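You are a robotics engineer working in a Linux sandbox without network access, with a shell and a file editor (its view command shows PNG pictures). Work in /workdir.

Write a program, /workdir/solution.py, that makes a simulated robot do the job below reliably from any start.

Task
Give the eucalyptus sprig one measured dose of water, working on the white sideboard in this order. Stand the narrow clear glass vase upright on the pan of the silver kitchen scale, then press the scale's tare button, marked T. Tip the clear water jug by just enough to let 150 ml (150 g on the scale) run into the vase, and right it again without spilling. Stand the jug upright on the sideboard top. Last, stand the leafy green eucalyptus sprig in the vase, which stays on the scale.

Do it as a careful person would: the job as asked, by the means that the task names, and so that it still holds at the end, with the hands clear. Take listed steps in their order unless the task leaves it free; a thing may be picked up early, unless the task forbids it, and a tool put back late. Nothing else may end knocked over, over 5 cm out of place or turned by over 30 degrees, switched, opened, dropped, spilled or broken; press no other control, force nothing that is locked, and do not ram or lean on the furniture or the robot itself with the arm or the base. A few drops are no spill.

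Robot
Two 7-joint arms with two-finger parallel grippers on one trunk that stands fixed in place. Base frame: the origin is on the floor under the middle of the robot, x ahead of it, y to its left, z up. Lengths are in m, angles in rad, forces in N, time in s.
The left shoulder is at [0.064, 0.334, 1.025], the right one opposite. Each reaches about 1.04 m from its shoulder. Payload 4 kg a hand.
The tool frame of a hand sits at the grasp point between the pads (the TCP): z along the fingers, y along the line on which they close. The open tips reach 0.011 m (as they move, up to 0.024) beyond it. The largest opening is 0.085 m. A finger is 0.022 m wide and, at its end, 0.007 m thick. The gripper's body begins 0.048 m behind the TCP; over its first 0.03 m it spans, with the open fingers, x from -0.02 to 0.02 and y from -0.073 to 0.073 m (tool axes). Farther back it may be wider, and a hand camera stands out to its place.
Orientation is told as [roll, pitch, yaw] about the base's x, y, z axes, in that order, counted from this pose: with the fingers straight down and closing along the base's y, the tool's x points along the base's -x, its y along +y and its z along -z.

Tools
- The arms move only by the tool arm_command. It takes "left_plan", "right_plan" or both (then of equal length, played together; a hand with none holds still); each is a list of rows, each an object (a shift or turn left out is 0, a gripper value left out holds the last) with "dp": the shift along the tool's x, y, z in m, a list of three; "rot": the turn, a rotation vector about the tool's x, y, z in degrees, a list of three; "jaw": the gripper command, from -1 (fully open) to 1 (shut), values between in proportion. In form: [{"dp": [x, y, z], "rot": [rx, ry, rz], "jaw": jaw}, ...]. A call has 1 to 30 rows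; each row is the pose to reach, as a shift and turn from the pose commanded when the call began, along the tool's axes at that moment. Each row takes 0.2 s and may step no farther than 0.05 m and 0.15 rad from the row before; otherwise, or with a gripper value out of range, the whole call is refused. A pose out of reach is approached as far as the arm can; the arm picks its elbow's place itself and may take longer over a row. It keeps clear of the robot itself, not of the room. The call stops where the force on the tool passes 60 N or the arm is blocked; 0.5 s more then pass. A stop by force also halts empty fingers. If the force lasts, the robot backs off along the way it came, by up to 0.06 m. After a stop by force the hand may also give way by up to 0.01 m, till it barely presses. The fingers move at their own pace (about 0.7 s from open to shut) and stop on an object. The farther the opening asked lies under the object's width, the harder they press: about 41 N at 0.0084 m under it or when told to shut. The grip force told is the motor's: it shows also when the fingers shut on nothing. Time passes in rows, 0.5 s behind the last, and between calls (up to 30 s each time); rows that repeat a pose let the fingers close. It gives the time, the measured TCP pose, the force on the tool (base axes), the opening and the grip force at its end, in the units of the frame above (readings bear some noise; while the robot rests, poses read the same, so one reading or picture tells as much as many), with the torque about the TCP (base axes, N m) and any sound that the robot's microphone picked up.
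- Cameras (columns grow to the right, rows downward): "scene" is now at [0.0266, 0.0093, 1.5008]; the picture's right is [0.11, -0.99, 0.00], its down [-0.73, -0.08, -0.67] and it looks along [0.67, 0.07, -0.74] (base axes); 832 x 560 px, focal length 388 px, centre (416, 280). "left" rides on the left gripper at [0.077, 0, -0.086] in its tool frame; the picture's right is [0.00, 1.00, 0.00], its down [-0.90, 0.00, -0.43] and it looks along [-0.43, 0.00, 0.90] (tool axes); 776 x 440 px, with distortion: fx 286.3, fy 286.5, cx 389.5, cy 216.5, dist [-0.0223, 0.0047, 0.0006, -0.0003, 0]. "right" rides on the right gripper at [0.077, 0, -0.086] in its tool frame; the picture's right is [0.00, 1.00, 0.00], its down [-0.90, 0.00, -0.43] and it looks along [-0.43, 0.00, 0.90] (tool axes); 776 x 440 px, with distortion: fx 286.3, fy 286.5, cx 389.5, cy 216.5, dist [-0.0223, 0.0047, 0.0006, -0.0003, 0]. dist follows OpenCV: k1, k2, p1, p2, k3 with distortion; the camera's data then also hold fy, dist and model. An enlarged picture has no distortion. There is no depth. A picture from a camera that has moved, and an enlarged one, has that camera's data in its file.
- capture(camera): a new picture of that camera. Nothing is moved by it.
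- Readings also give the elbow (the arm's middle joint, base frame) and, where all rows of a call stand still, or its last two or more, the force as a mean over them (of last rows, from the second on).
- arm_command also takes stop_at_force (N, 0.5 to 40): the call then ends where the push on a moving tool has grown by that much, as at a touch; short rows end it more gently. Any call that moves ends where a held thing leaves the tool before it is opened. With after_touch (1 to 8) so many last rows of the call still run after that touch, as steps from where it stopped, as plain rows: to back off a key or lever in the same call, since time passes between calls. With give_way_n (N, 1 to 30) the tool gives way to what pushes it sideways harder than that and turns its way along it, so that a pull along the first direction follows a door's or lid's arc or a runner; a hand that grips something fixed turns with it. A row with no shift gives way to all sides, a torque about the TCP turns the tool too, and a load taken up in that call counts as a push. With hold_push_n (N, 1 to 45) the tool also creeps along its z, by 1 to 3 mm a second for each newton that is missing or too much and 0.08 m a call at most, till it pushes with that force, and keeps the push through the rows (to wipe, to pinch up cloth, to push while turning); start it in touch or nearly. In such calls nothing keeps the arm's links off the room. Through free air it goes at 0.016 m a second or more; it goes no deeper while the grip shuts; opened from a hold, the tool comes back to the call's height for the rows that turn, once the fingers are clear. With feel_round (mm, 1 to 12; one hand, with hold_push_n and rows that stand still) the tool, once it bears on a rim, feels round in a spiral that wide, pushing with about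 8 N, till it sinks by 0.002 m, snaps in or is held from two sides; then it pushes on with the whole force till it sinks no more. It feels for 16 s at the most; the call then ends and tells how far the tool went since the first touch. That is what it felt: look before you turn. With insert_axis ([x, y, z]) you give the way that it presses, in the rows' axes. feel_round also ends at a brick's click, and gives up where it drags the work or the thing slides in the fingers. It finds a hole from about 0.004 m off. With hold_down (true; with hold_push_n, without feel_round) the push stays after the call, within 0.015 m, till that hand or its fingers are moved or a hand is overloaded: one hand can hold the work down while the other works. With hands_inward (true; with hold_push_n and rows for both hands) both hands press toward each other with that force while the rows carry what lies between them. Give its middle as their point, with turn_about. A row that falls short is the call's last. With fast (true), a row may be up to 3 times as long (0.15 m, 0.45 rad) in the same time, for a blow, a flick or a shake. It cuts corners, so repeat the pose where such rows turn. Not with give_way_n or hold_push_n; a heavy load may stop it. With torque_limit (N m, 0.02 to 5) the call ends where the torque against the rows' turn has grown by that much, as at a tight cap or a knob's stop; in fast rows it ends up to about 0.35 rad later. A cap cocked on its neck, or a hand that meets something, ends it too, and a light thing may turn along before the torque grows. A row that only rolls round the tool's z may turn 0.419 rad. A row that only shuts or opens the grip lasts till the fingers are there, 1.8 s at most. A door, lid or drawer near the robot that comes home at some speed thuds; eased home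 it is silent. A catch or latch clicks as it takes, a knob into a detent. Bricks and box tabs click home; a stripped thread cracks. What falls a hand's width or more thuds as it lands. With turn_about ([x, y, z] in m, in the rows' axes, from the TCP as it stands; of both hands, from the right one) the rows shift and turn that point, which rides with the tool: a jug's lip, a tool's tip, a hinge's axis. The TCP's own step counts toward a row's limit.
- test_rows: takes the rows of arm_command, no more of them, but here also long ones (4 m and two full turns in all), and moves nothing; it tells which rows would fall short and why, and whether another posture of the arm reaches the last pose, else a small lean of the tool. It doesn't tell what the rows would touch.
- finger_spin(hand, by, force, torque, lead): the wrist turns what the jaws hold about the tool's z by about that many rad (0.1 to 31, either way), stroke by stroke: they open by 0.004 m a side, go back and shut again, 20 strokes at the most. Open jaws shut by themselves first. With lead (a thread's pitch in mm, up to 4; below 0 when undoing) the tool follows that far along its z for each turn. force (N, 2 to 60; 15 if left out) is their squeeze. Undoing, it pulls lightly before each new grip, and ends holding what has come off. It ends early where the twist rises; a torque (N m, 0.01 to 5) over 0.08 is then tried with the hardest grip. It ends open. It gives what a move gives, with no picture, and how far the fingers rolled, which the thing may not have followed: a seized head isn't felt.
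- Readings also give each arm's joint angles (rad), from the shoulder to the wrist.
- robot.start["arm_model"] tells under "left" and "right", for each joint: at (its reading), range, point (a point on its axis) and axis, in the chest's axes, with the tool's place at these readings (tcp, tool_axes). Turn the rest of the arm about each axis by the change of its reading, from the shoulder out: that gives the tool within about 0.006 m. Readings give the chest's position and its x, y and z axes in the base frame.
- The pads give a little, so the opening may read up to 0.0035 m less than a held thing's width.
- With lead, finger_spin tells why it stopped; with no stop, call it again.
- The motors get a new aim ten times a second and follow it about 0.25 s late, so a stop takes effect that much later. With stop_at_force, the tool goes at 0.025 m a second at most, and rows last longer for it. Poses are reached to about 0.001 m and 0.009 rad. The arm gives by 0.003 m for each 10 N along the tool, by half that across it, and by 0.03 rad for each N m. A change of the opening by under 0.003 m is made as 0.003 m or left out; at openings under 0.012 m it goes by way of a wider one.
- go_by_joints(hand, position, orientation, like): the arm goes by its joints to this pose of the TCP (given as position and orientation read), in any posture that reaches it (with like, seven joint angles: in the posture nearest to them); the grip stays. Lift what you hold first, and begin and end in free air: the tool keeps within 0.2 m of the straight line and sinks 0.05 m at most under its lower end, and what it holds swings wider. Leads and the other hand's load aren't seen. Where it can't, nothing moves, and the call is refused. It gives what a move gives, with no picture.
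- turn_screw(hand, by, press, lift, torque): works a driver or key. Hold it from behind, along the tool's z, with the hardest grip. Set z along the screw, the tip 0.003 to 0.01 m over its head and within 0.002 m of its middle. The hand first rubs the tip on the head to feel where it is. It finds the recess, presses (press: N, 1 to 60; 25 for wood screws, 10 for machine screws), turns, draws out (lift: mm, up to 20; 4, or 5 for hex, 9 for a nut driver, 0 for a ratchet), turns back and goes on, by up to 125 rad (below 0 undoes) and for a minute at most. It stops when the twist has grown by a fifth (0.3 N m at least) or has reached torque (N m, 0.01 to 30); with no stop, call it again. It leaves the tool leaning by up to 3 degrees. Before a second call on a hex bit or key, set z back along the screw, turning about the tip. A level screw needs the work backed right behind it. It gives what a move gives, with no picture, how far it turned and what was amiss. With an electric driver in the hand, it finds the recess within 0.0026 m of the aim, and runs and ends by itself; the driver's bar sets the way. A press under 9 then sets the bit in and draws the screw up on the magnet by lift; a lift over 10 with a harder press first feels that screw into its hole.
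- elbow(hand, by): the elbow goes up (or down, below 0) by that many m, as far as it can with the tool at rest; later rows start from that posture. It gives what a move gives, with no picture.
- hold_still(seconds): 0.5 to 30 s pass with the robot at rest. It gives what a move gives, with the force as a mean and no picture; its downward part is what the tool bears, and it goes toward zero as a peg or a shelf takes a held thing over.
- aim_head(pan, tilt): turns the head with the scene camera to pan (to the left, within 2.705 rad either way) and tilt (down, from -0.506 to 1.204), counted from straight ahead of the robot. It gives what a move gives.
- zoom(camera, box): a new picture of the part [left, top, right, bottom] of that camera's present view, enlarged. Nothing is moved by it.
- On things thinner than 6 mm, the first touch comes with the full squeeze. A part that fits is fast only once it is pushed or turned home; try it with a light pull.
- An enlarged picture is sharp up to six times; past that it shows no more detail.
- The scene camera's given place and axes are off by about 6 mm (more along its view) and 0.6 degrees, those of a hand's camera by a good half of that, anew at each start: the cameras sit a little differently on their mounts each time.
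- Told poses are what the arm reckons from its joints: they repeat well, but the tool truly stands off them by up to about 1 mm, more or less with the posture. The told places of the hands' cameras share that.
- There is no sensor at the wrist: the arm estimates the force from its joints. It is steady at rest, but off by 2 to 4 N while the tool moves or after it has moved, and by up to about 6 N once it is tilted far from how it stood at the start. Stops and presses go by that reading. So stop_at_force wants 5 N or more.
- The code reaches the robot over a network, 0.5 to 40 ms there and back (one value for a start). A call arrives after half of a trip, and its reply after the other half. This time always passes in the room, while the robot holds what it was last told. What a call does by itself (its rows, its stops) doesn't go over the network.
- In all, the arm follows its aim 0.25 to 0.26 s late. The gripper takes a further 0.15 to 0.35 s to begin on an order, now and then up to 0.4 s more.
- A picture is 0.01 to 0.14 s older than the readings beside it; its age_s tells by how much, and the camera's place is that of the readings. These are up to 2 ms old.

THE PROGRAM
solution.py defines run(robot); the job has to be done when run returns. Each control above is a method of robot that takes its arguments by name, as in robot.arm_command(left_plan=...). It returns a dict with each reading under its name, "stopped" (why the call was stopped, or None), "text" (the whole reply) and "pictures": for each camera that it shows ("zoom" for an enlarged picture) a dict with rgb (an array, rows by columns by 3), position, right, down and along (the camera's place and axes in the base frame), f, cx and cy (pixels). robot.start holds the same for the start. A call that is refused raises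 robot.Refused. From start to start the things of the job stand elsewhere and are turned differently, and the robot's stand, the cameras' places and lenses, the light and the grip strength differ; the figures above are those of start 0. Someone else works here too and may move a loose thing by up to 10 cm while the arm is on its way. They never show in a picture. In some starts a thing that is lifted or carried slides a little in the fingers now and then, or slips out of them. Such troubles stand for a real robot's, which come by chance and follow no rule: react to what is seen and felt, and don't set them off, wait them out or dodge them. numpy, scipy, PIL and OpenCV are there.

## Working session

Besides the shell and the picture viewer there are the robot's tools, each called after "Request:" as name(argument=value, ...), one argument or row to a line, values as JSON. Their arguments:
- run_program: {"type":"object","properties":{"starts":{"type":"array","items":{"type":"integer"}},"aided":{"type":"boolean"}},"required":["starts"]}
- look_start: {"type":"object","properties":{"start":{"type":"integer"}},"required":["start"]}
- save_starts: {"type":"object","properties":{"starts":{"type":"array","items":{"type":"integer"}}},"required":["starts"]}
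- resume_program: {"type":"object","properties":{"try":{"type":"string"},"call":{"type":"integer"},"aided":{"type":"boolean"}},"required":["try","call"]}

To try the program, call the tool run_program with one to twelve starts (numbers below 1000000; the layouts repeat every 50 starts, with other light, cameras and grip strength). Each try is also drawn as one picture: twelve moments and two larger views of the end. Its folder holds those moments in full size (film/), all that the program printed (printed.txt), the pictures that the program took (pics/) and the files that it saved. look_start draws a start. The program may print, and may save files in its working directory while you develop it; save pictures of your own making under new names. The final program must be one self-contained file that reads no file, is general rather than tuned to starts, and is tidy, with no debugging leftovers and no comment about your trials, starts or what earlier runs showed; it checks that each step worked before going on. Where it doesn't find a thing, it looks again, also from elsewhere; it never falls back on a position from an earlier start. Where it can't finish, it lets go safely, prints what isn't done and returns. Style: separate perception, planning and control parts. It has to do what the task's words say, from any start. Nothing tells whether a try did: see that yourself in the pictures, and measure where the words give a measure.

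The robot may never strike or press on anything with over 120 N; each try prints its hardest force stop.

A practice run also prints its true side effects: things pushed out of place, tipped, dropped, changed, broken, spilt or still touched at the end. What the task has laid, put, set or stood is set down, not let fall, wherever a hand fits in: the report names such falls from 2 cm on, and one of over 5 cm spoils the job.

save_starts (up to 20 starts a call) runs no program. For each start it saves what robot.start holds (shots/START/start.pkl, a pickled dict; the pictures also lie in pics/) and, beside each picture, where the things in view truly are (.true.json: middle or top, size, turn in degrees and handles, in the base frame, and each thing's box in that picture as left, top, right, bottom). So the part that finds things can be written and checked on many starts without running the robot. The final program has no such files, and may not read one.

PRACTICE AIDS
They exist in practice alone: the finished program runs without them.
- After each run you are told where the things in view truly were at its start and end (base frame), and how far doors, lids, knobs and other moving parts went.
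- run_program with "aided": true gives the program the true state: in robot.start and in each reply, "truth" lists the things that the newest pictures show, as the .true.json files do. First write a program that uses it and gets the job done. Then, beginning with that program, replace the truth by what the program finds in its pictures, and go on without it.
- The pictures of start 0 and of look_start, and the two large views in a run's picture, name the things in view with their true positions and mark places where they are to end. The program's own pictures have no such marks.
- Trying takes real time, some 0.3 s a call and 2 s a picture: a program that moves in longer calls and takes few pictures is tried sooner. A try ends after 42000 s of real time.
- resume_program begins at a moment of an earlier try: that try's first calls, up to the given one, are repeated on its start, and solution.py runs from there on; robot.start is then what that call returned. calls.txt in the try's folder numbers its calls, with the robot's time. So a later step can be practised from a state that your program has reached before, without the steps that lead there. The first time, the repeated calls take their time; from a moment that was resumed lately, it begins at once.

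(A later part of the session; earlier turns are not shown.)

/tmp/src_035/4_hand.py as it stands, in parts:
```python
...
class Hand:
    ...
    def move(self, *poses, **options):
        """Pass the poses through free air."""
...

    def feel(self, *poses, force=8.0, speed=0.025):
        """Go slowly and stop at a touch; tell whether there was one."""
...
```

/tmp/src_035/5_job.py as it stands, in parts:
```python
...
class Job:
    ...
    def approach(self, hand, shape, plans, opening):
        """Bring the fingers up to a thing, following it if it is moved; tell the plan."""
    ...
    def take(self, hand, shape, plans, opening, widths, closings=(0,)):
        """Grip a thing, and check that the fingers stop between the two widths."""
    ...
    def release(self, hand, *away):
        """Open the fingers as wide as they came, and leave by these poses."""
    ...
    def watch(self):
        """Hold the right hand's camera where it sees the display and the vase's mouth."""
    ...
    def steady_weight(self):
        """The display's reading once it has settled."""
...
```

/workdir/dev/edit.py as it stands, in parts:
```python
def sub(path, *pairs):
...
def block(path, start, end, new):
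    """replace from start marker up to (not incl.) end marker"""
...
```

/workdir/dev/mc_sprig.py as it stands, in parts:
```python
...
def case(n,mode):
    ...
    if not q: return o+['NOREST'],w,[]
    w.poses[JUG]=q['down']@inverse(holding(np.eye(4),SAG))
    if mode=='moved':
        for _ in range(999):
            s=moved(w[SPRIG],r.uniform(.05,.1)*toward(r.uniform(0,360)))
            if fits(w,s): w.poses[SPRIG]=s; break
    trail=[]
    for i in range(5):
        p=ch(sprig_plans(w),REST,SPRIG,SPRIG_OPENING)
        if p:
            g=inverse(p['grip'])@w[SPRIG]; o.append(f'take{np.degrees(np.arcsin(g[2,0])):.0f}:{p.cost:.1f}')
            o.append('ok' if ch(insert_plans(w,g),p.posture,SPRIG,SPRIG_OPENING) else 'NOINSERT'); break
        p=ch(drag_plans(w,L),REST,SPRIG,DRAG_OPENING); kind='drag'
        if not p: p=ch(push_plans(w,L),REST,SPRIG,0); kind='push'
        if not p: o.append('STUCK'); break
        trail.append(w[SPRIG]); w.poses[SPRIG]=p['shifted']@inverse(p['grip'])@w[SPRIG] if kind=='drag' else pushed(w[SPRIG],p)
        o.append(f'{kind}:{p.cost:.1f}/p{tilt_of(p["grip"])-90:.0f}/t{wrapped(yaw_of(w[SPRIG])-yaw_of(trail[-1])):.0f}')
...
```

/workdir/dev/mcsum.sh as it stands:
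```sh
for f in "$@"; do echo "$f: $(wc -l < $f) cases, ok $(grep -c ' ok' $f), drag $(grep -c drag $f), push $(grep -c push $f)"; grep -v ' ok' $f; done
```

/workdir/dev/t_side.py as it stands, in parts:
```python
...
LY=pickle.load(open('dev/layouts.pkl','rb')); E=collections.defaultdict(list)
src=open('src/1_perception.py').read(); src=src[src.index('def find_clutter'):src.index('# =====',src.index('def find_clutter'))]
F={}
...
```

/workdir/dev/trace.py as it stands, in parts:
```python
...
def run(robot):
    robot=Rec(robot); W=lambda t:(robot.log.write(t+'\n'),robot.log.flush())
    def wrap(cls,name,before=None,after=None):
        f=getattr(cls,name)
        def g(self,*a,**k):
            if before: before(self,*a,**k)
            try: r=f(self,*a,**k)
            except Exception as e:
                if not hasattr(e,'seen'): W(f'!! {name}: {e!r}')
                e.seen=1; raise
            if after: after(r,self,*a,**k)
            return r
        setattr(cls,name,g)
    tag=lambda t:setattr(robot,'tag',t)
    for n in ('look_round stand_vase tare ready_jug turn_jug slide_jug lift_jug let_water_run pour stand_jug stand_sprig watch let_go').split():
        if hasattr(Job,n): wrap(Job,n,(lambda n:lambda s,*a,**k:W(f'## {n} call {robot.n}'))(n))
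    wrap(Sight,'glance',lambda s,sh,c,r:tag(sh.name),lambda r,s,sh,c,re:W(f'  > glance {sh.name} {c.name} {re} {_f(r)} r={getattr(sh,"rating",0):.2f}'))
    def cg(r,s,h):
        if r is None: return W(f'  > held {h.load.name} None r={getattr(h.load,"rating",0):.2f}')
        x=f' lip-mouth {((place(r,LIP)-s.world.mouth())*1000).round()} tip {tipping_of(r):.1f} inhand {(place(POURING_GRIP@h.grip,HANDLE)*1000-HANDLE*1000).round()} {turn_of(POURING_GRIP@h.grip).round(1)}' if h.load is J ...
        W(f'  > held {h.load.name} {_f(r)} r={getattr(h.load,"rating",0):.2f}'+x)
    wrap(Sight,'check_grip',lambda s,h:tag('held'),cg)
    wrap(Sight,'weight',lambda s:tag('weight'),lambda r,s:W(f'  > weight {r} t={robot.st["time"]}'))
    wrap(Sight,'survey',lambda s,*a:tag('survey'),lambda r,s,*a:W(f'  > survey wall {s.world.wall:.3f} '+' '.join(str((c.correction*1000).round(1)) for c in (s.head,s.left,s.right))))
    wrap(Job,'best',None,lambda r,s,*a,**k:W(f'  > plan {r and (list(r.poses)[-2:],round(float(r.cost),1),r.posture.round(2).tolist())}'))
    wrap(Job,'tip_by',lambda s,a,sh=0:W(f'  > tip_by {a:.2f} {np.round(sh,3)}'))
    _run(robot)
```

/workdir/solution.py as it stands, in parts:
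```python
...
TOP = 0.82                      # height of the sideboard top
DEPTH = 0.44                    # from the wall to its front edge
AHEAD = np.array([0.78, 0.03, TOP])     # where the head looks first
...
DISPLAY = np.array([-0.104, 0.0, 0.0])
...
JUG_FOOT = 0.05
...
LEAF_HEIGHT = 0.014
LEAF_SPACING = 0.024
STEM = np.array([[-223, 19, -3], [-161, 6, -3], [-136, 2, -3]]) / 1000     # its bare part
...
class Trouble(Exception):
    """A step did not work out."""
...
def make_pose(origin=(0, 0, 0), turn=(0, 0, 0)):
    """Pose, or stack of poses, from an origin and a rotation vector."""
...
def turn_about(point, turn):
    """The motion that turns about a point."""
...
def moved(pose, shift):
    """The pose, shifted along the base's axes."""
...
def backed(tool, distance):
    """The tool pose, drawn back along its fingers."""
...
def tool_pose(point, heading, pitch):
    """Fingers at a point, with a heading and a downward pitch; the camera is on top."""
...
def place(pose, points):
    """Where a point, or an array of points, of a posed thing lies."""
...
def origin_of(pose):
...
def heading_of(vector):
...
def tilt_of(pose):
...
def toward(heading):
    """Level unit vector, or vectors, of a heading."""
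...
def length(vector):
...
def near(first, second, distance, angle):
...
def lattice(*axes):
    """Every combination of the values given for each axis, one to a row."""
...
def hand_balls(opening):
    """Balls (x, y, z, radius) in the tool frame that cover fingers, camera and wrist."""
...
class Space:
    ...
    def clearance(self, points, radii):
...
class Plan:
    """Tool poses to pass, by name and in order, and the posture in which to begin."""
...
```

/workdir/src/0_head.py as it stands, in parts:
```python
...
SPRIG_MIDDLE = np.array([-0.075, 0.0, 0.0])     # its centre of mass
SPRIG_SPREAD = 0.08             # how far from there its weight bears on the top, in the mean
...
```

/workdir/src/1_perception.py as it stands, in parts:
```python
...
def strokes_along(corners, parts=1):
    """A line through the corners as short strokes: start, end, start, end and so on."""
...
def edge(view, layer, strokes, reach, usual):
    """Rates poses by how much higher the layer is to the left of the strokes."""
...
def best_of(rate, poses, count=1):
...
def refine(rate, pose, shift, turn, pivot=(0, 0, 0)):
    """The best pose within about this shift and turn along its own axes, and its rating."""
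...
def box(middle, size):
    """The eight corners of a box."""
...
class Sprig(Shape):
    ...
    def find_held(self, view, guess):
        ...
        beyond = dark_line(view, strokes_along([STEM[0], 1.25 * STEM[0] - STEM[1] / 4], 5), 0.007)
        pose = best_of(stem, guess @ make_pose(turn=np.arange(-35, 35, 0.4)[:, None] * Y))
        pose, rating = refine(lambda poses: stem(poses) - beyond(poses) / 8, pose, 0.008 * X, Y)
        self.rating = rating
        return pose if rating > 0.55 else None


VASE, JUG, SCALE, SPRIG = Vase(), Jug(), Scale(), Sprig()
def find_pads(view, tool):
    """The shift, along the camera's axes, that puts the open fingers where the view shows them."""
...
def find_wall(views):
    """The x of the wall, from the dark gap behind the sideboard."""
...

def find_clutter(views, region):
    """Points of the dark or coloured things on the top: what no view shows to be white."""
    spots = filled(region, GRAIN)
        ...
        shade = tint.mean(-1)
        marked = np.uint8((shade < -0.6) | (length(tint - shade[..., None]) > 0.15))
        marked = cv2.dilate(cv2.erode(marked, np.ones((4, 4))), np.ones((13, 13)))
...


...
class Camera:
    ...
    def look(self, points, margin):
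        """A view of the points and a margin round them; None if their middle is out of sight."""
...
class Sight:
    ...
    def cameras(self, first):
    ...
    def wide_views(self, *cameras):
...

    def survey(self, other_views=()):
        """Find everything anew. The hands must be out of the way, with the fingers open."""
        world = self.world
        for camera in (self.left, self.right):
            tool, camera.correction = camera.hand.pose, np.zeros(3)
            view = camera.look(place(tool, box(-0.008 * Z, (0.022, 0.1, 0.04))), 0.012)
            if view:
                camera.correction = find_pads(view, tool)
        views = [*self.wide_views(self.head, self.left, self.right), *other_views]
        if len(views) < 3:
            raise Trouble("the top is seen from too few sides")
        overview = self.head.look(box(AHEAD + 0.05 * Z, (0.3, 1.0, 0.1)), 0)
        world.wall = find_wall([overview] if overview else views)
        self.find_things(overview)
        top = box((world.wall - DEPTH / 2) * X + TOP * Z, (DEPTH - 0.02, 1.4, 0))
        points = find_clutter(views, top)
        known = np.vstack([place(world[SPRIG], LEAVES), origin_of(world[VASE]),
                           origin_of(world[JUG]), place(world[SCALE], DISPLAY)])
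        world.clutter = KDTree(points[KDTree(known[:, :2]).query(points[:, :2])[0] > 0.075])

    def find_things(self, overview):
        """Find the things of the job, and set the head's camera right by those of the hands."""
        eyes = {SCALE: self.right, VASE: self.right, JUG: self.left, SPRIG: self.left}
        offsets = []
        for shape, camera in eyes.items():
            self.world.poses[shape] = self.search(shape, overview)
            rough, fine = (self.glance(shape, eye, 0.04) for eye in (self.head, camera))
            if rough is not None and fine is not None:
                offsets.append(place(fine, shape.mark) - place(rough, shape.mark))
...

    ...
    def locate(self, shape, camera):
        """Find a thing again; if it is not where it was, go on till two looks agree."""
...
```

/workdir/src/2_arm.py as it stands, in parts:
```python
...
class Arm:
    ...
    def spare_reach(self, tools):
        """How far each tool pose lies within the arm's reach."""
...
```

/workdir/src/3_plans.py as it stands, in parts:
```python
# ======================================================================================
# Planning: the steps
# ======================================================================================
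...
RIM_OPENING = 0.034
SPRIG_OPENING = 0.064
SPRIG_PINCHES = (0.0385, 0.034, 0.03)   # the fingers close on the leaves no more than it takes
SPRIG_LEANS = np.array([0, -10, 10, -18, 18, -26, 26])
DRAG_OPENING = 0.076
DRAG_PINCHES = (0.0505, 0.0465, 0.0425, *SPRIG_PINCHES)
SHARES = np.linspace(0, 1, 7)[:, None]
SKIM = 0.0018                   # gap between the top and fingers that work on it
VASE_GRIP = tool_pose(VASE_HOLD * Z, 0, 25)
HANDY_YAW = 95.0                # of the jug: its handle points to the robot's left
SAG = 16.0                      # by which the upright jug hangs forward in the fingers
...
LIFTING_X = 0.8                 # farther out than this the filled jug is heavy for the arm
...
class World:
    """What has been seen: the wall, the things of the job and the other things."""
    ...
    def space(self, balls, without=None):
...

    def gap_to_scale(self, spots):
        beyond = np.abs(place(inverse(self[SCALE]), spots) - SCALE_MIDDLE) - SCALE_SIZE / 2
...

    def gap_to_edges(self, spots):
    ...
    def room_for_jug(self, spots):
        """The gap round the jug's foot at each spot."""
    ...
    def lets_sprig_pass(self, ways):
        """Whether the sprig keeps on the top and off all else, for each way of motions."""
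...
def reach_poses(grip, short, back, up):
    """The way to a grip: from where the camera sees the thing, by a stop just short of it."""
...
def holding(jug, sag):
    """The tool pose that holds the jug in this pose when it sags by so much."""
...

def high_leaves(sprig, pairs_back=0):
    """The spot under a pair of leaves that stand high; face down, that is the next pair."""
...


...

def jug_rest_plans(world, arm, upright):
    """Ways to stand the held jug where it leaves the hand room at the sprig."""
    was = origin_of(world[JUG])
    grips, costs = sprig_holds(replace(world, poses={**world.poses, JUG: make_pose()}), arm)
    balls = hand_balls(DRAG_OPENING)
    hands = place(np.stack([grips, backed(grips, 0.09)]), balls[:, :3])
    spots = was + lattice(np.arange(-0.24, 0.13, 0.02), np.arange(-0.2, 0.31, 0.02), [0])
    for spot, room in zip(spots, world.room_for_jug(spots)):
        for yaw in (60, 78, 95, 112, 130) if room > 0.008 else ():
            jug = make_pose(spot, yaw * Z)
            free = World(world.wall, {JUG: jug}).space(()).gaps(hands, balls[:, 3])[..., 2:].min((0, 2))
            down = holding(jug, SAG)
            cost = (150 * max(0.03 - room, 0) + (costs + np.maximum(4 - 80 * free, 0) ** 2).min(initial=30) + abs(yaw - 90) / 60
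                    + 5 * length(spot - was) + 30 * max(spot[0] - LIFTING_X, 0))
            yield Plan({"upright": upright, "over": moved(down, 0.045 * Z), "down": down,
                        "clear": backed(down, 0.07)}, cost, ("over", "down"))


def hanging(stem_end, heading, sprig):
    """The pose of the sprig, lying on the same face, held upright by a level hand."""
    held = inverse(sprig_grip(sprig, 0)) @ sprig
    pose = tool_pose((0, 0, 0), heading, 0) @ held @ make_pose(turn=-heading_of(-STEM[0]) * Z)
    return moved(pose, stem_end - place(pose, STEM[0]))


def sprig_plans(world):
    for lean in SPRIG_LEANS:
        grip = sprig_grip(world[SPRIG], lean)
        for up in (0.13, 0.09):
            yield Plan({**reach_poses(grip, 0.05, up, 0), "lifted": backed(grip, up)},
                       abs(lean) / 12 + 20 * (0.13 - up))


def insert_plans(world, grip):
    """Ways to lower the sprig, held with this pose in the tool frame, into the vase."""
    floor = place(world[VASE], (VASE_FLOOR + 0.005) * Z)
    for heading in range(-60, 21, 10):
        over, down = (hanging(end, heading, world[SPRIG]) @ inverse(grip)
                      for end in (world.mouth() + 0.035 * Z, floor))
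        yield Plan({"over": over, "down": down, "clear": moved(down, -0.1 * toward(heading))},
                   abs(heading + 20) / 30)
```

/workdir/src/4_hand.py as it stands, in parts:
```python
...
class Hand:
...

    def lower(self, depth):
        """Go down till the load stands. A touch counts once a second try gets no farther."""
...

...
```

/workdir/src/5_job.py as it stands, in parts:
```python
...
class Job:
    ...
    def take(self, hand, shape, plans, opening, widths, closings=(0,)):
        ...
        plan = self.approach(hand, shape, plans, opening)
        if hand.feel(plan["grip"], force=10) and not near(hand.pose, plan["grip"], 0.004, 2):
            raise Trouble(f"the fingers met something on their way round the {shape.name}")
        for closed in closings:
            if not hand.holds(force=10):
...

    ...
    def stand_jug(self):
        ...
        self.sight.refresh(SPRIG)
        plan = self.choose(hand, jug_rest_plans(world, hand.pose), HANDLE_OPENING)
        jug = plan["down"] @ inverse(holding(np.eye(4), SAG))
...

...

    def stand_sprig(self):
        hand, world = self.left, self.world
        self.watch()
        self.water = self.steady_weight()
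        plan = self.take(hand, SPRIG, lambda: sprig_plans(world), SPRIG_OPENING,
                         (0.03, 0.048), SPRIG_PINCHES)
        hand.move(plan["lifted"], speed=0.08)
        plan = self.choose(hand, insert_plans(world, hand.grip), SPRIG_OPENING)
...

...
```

```bash
cd /workdir && cat > /tmp/e.py <<'E'
exec(open('/workdir/dev/edit.py').read())
sub('1_perception.py','shade[..., None]) > 0.15))','shade[..., None]) > 0.08))',
'''def find_clutter(views, region):''','''def find_left_end(view, wall, least):
    """The y at which the top ends, being lighter than what lies beyond; if unseen, the least."""
    end = strokes_along([(wall - DEPTH + 0.02, 0, TOP), (wall - 0.02, 0, TOP)], 40)
    trials = np.arange(least, least + 0.4, 0.002)
    ratings = edge(view, view.light, end, 0.005, 0.01)(make_pose(trials[:, None] * Y))
    return trials[ratings.argmax()] if ratings.max() > 0.55 else least


def find_clutter(views, region):''',
'''        pose = best_of(stem, guess @ make_pose(turn=np.arange(-35, 35, 0.4)[:, None] * Y))
        pose, rating = refine(lambda poses: stem(poses) - beyond(poses) / 8, pose, 0.008 * X, Y)
''','''        pose = best_of(stem, guess @ make_pose(turn=np.arange(-35, 35, 0.4)[:, None] * Y))
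        pose, rating = refine(lambda poses: stem(poses) - beyond(poses) / 8, pose, 0.008 * X, Y)
''')
block('1_perception.py','    def survey(self, other_views=()):','    def find_things','''    def survey(self, other_views=()):
        """Find everything anew. The hands must be out of the way, with the fingers open."""
        if sum(not camera.dazzled for camera in self.cameras(self.head)) + len(other_views) < 3:
            raise Trouble("the top is seen from too few sides")
        for camera in (self.left, self.right):
            tool, camera.correction = camera.hand.pose, np.zeros(3)
            view = camera.look(place(tool, box(-0.008 * Z, (0.022, 0.1, 0.04))), 0.012)
            if view:
                camera.correction = find_pads(view, tool)
        overview = self.head.look(box(AHEAD + 0.05 * Z, (0.3, 1.0, 0.1)), 0)
        self.world.wall = find_wall([overview] if overview else other_views)
        self.find_things(overview)
        self.map_top([*self.wide_views(self.head, self.left, self.right), *other_views])

    def map_top(self, views):
        """Find the top's edges, and what stands on it besides the things of the job."""
        world = self.world
        world.wall = find_wall(views)
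        world.left_end = max(place(world[SPRIG], SPRIG_MIDDLE)[1], world[JUG][1, 3] + JUG_FOOT)
        if not self.head.dazzled:
            world.left_end = find_left_end(views[0], world.wall, world.left_end)
        top = box((world.wall - DEPTH / 2) * X + TOP * Z, (DEPTH - 0.02, 1.4, 0))
        points = find_clutter(views, top)
        known = np.vstack([place(world[SPRIG], SPRIG.outline), origin_of(world[VASE]),
                           origin_of(world[JUG]), place(world[SCALE], DISPLAY)])
        world.clutter = KDTree(points[KDTree(known[:, :2]).query(points[:, :2])[0] > 0.075])

''')
sub('3_plans.py','DRAG_OPENING = 0.076\nDRAG_PINCHES = (0.0505, 0.0465, 0.0425, *SPRIG_PINCHES)\nSHARES = np.linspace(0, 1, 7)[:, None]\n',
'DRAG_OPENING = 0.08\nDRAG_PINCHES = (0.0585, 0.0545, 0.0505, 0.0465, 0.0425, *SPRIG_PINCHES)\n')
s=open('src/3_plans.py').read()
i,j,k=s.index('def high_leaves'),s.index('def hanging'),len(s)
s=s[:i]+'''def jug_rest_plans(world, arm, upright):
    """Ways to stand the held jug where it leaves the hand room at the sprig."""
    was, balls = origin_of(world[JUG]), hand_balls(DRAG_OPENING)
    grips, costs = sprig_holds(replace(world, poses={**world.poses, JUG: make_pose()}), arm)
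    hands = place(np.stack([grips, backed(grips, SPRIG_HOVER)]), balls[:, :3])
    spots = was + lattice(np.arange(-0.24, 0.13, 0.02), np.arange(-0.2, 0.31, 0.02), [0])
    for spot, room in zip(spots, world.room_for_jug(spots)):
        for yaw in (60, 78, 95, 112) if room > 0.008 else ():
            jug = make_pose(spot, yaw * Z)
            free = World(world.wall, {JUG: jug}).things().clearance(hands, balls[:, 3]).min(0)
            cost = ((costs + np.maximum(4 - 80 * free, 0) ** 2).min(initial=30)
                    + 150 * max(0.03 - room, 0) + abs(yaw - 90) / 60
                    + 5 * length(spot - was) + 30 * max(spot[0] - LIFTING_X, 0))
            down = holding(jug, SAG)
            yield Plan({"upright": upright, "over": moved(down, 0.045 * Z), "down": down,
                        "clear": backed(down, 0.07)}, cost, ("over", "down"))


# ======================================================================================
# Planning: the sprig
# ======================================================================================

SPRIG_OPENING = 0.064
SPRIG_PINCHES = (0.0385, 0.034, 0.03)   # the fingers close on the leaves no more than it takes
SPRIG_LEANS = np.array([0, -10, 10, -18, 18, -26, 26])  # of grips that can stand it in the vase
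SPRIG_HOVER = 0.09
DRAG_OPENING = 0.08
DRAG_PINCHES = (0.0585, 0.0545, 0.0505, 0.0465, 0.0425, *SPRIG_PINCHES)
SKIM = 0.0018                           # gap between the top and fingers that work on it
SHARES = np.linspace(0, 1, 7)[:, None]  # of a way over the top, at which it is checked
ENDS = (((STEM[0] + STEM[1]) / 2, 0.002), (0.02 * X, 0.016))    # to push at, and half their widths


def high_leaves(sprig, pairs_back=0):
    """The spot under a pair of leaves that stand high; face down, that is the next pair."""
    pairs_back += tilt_of(sprig) > 90
    return place(sprig, -pairs_back * LEAF_SPACING * X) * (X + Y) + TOP * Z


def sprig_grip(sprig, lean):
    """Fingers down across the leaves, leaning by so much, their ends just over the top."""
    cosine, sine, _ = toward(abs(lean))
    overlap = (LEAF_HEIGHT - SKIM - 0.011 * sine) / cosine
    pads = tool_pose(high_leaves(sprig) + LEAF_HEIGHT * Z, heading_of(sprig[:3, 0]), 90 - lean)
    return backed(pads, 0.022 - overlap)


def picking_grips(sprig):
    """The grips with which the sprig can be stood in the vase, and their costs."""
    return np.array([sprig_grip(sprig, lean) for lean in SPRIG_LEANS]), np.abs(SPRIG_LEANS) / 12


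def skimming(spot, heading, pitch, tips):
    """The tool pose that has the lower edge of tips this far out just over a spot on the top."""
    return tool_pose(spot + SKIM * Z, heading, pitch) @ make_pose((0.011, 0, -tips))


def dragging_grips(sprig):
    """Grips that do for a drag, also farther down, flatter or askew, and their costs."""
    grips, costs = [], []
    for pairs_back, turn, skew, pitch in lattice((0, 3), (0, 180), (-20, 0, 20), (35, 50, 65, 80)):
        heading = heading_of(sprig[:3, 0]) + turn + skew
        ahead = np.interp(pitch, (35, 80), (0.004, -0.008)) * toward(heading)
        grips.append(skimming(high_leaves(sprig, pairs_back) + ahead, heading, pitch, 0.022))
        costs.append(abs(skew) / 15 + (80 - pitch) / 90)
    return np.array(grips), np.array(costs)


def awkwardness(world, arm, grips):
    """A quick cost of grips at the sprig that are near things or the end of the arm's reach."""
    balls, tools = hand_balls(DRAG_OPENING), np.stack([grips, backed(grips, SPRIG_HOVER)])
    gaps = world.things().clearance(place(tools, balls[:, :3]), balls[:, 3]), arm.spare_reach(tools)
    return (np.maximum(3 - 100 * np.min(gaps, axis=1), 0) ** 2).sum(0)


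def cost_after(motions, world, arm, kind):
    """The cost of the best grip of this kind after each of these motions of the sprig."""
    grips, costs = kind(world[SPRIG])
    return (awkwardness(world, arm, motions[:, None] @ grips) + costs).min(1)


def drag_plans(world, arm):
    """Ways to draw the lying sprig by its leaves to where it is easier to pick up."""
    middle, (grips, grip_costs) = place(world[SPRIG], SPRIG_MIDDLE), dragging_grips(world[SPRIG])
    moves = lattice(np.arange(-0.24, 0.07, 0.03), np.arange(-0.15, 0.19, 0.03), range(-75, 76, 15))
    passed = moves[:, None] * SHARES
    ways = make_pose(middle + passed * (X + Y), passed * Z) @ make_pose(-middle)
    costs = (cost_after(ways[:, -1], world, arm, picking_grips) + length(moves * (4, 4, 0.01))
             + 40 * np.maximum(0.1 - world.gap_to_edges(place(ways[:, -1], middle)), 0))
    useful = world.lets_sprig_pass(ways)
    useful &= costs < cost_after(ways[:1, 0], world, arm, picking_grips)
    tools = ways[useful, None, ::3] @ grips[:, None]
    costs = costs[useful, None] + awkwardness(world, arm, tools).max(-1) + grip_costs
    for best in np.argsort(costs.ravel())[:200]:
        grip, half, full = tools.reshape(-1, 3, 4, 4)[best]
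        yield Plan({**reach_poses(grip, 0.05, SPRIG_HOVER, 0.02), "half": half, "shifted": full,
                    "clear": backed(full, SPRIG_HOVER)}, costs.flat[best])


def swings(world):
    """The turns that a push at an end can give the lying sprig, each with its pivot and end."""
    for (end, width), turn in itertools.product(ENDS, range(-75, 76, 15)):
        lever = end - SPRIG_MIDDLE
        pivot = place(world[SPRIG], SPRIG_MIDDLE - lever * (SPRIG_SPREAD / length(lever)) ** 2)
        if turn and world.lets_sprig_pass(turn_about(pivot, SHARES * turn * Z)[None])[0]:
            yield turn, pivot, place(world[SPRIG], end) * (X + Y) + TOP * Z, width


def push_plans(world, arm):
    """Ways to swing the lying sprig with the shut fingers to where it is easier to get at."""
    for turn, pivot, end, width in swings(world):
        motions = turn_about(pivot, [0 * Z, turn * Z])
        now, then = np.sqrt(cost_after(motions, world, arm, dragging_grips)
                            + cost_after(motions, world, arm, picking_grips) / 16)
        if then > now - 0.1:
            continue
        behind = np.degrees((width + np.array([0.025, 0.007])) / length(end - pivot))
        angles = np.linspace(*((0, turn) - np.sign(turn) * behind), 3)
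        spots = place(turn_about(pivot, angles[:, None] * Z), end)
        for heading, pitch in lattice(range(-60, 31, 15), (35, 50, 65)):
            first, half, full = skimming(spots, heading, pitch, 0.024)
            yield Plan({**reach_poses(moved(first, 0.04 * Z), 0, 0.05, 0.03), "grip": first,
                        "half": half, "shifted": full, "clear": moved(full, 0.06 * Z)},
                       then + (abs(turn) + abs(heading)) / 100 + (65 - pitch) / 60)


def sprig_holds(world, arm):
    """Grips that get the sprig at once, by a drag or after a push, and what each way costs."""
    drags, drag_costs = dragging_grips(world[SPRIG])
    holds = [picking_grips(world[SPRIG]), (drags, drag_costs + 5)]
    holds += [(turn_about(pivot, turn * Z) @ drags, drag_costs + 10)
              for turn, pivot, _, _ in swings(world)]
    grips, costs = map(np.concatenate, zip(*holds))
    usable = awkwardness(world, arm, grips) < 8
    return grips[usable], costs[usable]


def picking_plans(world):
    for (grip, cost), up in itertools.product(zip(*picking_grips(world[SPRIG])), (0.04, 0)):
        poses = reach_poses(grip, 0.05, SPRIG_HOVER + up, 0)
        yield Plan({**poses, "lifted": poses["hover"]}, cost + 20 * (0.04 - up))


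'''+s[j:]
open('src/3_plans.py','w').write(s)
block('3_plans.py','def sprig_plans(world):','def insert_plans','')
s=open('src/3_plans.py').read(); i=s.index('SPRIG_OPENING = 0.064'); j=s.index('VASE_GRIP =')
open('src/3_plans.py','w').write(s[:i]+s[j:])
sub('3_plans.py','# Planning: the steps','# Planning: the vase, the scale and the jug',
'''    def gap_to_scale(self, spots):''','''    def things(self):
        """The space of a hand that works right down on the top."""
        return replace(self.space(()), top=-np.inf)

    def gap_to_scale(self, spots):''')
sub('5_job.py','''        if hand.feel(plan["grip"], force=10) and not near(hand.pose, plan["grip"], 0.004, 2):
            raise Trouble(f"the fingers met something on their way round the {shape.name}")
''','''        hand.reach(plan["grip"])
''',
'''    def stand_sprig(self):
        hand, world = self.left, self.world
        self.watch()
        self.water = self.steady_weight()
        plan = self.take(hand, SPRIG, lambda: sprig_plans(world), SPRIG_OPENING,
                         (0.03, 0.048), SPRIG_PINCHES)
''','''    def ready_sprig(self):
        """Drag or push the lying sprig, if need be, till the hand can pick it up."""
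        hand, world = self.left, self.world
        for _ in range(6):
            self.sight.locate(SPRIG, hand.camera)
            if self.best(hand, picking_plans(world), SPRIG_OPENING):
                return
            if self.best(hand, drag_plans(world, hand.arm), DRAG_OPENING):
                self.drag_sprig()
            else:
                self.push_sprig()
        raise Trouble("the sprig does not get to where it can be picked up")

    def drag_sprig(self):
        hand = self.left
        plan = self.take(hand, SPRIG, lambda: drag_plans(self.world, hand.arm), DRAG_OPENING,
                         (0.03, 0.065), DRAG_PINCHES)
        hand.move(*moved(np.array([plan["grip"], plan["half"], plan["shifted"]]), 0.002 * Z),
                  speed=0.05, turn_speed=20)
        self.release(hand, plan["clear"])

    def push_sprig(self):
        hand = self.left
        plan = self.approach(hand, SPRIG, lambda: push_plans(self.world, hand.arm), 0)
        hand.reach(plan["grip"])
        hand.feel(plan["half"], plan["shifted"], force=10)
        self.release(hand, moved(hand.pose, 0.06 * Z))

    def stand_sprig(self):
        hand, world = self.left, self.world
        self.watch()
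        self.water = self.steady_weight()
        self.ready_sprig()
        plan = self.take(hand, SPRIG, lambda: picking_plans(world), SPRIG_OPENING,
                         (0.033, 0.044), SPRIG_PINCHES)
''','jug_rest_plans(world, hand.pose)','jug_rest_plans(world, hand.arm, hand.pose)')
sub('4_hand.py','''    def lower(self, depth):''','''    def reach(self, pose):
        """Go slowly to a pose close by a thing, which the fingers are not to touch."""
        if self.feel(pose, force=10) and not near(self.pose, pose, 0.004, 2):
            raise Trouble(f"the {self.side} fingers met something on their way")

    def lower(self, depth):''')
E
python3 /tmp/e.py; sed -i 's/sprig_plans(w)/picking_plans(w)/' dev/mc_sprig.py dev/t_plan.py; sed -i 's/stand_sprig watch/stand_sprig drag_sprig push_sprig watch/; s/survey wall {s.world.wall:.3f} /survey wall {s.world.wall:.3f},{s.world.left_end:.3f} /' dev/trace.py; sh dev/build.sh; (python3 dev/mc_sprig.py random 'range(0,200)' > /tmp/a.txt 2>&1 & python3 dev/mc_sprig.py moved 'range(200,400)' > /tmp/b.txt 2>&1; wait); sh dev/mcsum.sh /tmp/a.txt /tmp/b.txt; python3 dev/mc_sprig.py orig 29,33; awk 'length>100' solution.py | grep -v "^ *\(if\|for\|wrap\|x=\|W(\|s\.\|_pk\|o=\|def _f\)" | head
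```

```text
1949 solution.py
/tmp/a.txt: 200 cases, ok 200, drag 36, push 4
/tmp/b.txt: 200 cases, ok 195, drag 49, push 22
214 L13 push:5.4/p65/t-15 STUCK 2s
253 L20 STUCK 1s
255 L23 STUCK 1s
373 L39 push:4.4/p65/t-15 STUCK 3s
376 L3 push:5.0/p50/t30 STUCK 2s
29 L35 drag:4.4/p65/t-30 take18:2.0 ok 2s
33 L39 push:4.5/p50/t30 drag:4.4/p35/t15 take18:2.2 ok 5s
```

Request:
run_program(
  starts=[35,39],
  aided=true,
)

```text
start 35: the program ran to its end; ended at 379 s after 402 calls; force stops 0; side effects: none; picture: runs/037_start35/film.png
truly, at the start (base frame, m): glass vase middle [0.812, -0.213, 0.9], turned -65.0 degrees; kitchen scale pan top [0.869, -0.03, 0.838], turned -90.0 degrees; kitchen scale tare button middle [0.765, -0.085, 0.839], slid to -0.0 (shut 0.0, open 0.002); water jug middle [0.867, 0.19, 0.925], turned 180.0 degrees; sideboard top top [0.862, -0.15, 0.82], turned -90.0 degrees; eucalyptus sprig middle [0.861, 0.371, 0.828], turned 26.0 degrees
truly, at the end (base frame, m): glass vase middle [0.852, -0.026, 0.918], turned -65.0 degrees; kitchen scale pan top [0.869, -0.03, 0.838], turned -90.0 degrees; kitchen scale tare button middle [0.765, -0.085, 0.839], slid to -0.0 (shut 0.0, open 0.002); water jug middle [0.748, 0.159, 0.925], turned 95.0 degrees; sideboard top top [0.862, -0.15, 0.82], turned -90.0 degrees; eucalyptus sprig middle [0.833, -0.019, 0.984], turned -151.0 degrees; press wheel middle [0.85, -0.505, 1.114], turned to 0.0 degrees (shut 0.0, open 2400.0)
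truly, parts that move: kitchen scale tare button slides from 0 (shut) to 2 (open) mm: -0 at the start, -0 to 0.9 on the way, -0 at the end; press wheel turns from 0 (shut) to 2400 (open) degrees: 0 at the start, 0 to 0 on the way, 0 at the end; press platen slides from 0 (shut) to 60 (open) mm: 0 at the start, 0 to 0 on the way, 0 at the end; top sideboard drawer slides from 0 (shut) to 328 (open) mm: 0 at the start, 0 to 0 on the way, 0 at the end; dial turns from 0 (shut) to 355 (open) degrees: 0 at the start, 0 to 0 on the way, 0 at the end; left sideboard door turns from 0 (shut) to 108 (open) degrees: 0 at the start, 0 to 0 on the way, 0 at the end
Trouble: the sprig is not to be seen where it was
The vase holds 147 g of water.
The job is done.

start 39: the program ran to its end; ended at 337 s after 373 calls; force stops 0; side effects: none; picture: runs/037_start39/film.png
truly, at the start (base frame, m): glass vase middle [0.686, -0.332, 0.9], turned 71.0 degrees; kitchen scale pan top [0.866, -0.08, 0.838], turned -90.0 degrees; kitchen scale tare button middle [0.762, -0.135, 0.839], slid to -0.0 (shut 0.0, open 0.002); water jug middle [0.817, 0.166, 0.925], turned 90.0 degrees; sideboard top top [0.862, -0.2, 0.82], turned -90.0 degrees; eucalyptus sprig middle [0.949, 0.22, 0.828], turned -95.0 degrees
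truly, at the end (base frame, m): glass vase middle [0.851, -0.071, 0.918], turned 71.0 degrees; kitchen scale pan top [0.866, -0.08, 0.838], turned -90.0 degrees; kitchen scale tare button middle [0.762, -0.135, 0.839], slid to -0.0 (shut 0.0, open 0.002); water jug middle [0.754, 0.127, 0.925], turned 94.0 degrees; sideboard top top [0.862, -0.2, 0.82], turned -90.0 degrees; eucalyptus sprig middle [0.832, -0.067, 0.984], turned -140.0 degrees; press wheel middle [0.85, -0.555, 1.114], turned to 0.0 degrees (shut 0.0, open 2400.0)
truly, parts that move: kitchen scale tare button slides from 0 (shut) to 2 (open) mm: -0 at the start, -0 to 1.4 on the way, -0 at the end; press wheel turns from 0 (shut) to 2400 (open) degrees: 0 at the start, 0 to 0 on the way, 0 at the end; press platen slides from 0 (shut) to 60 (open) mm: 0 at the start, 0 to 0 on the way, 0 at the end; top sideboard drawer slides from 0 (shut) to 328 (open) mm: 0 at the start, 0 to 0 on the way, 0 at the end; dial turns from 0 (shut) to 355 (open) degrees: 0 at the start, 0 to 0 on the way, 0 at the end; left sideboard door turns from 0 (shut) to 108 (open) degrees: 0 at the start, 0 to 0 on the way, 0 at the end
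The vase holds 152 g of water.
The job is done.
```

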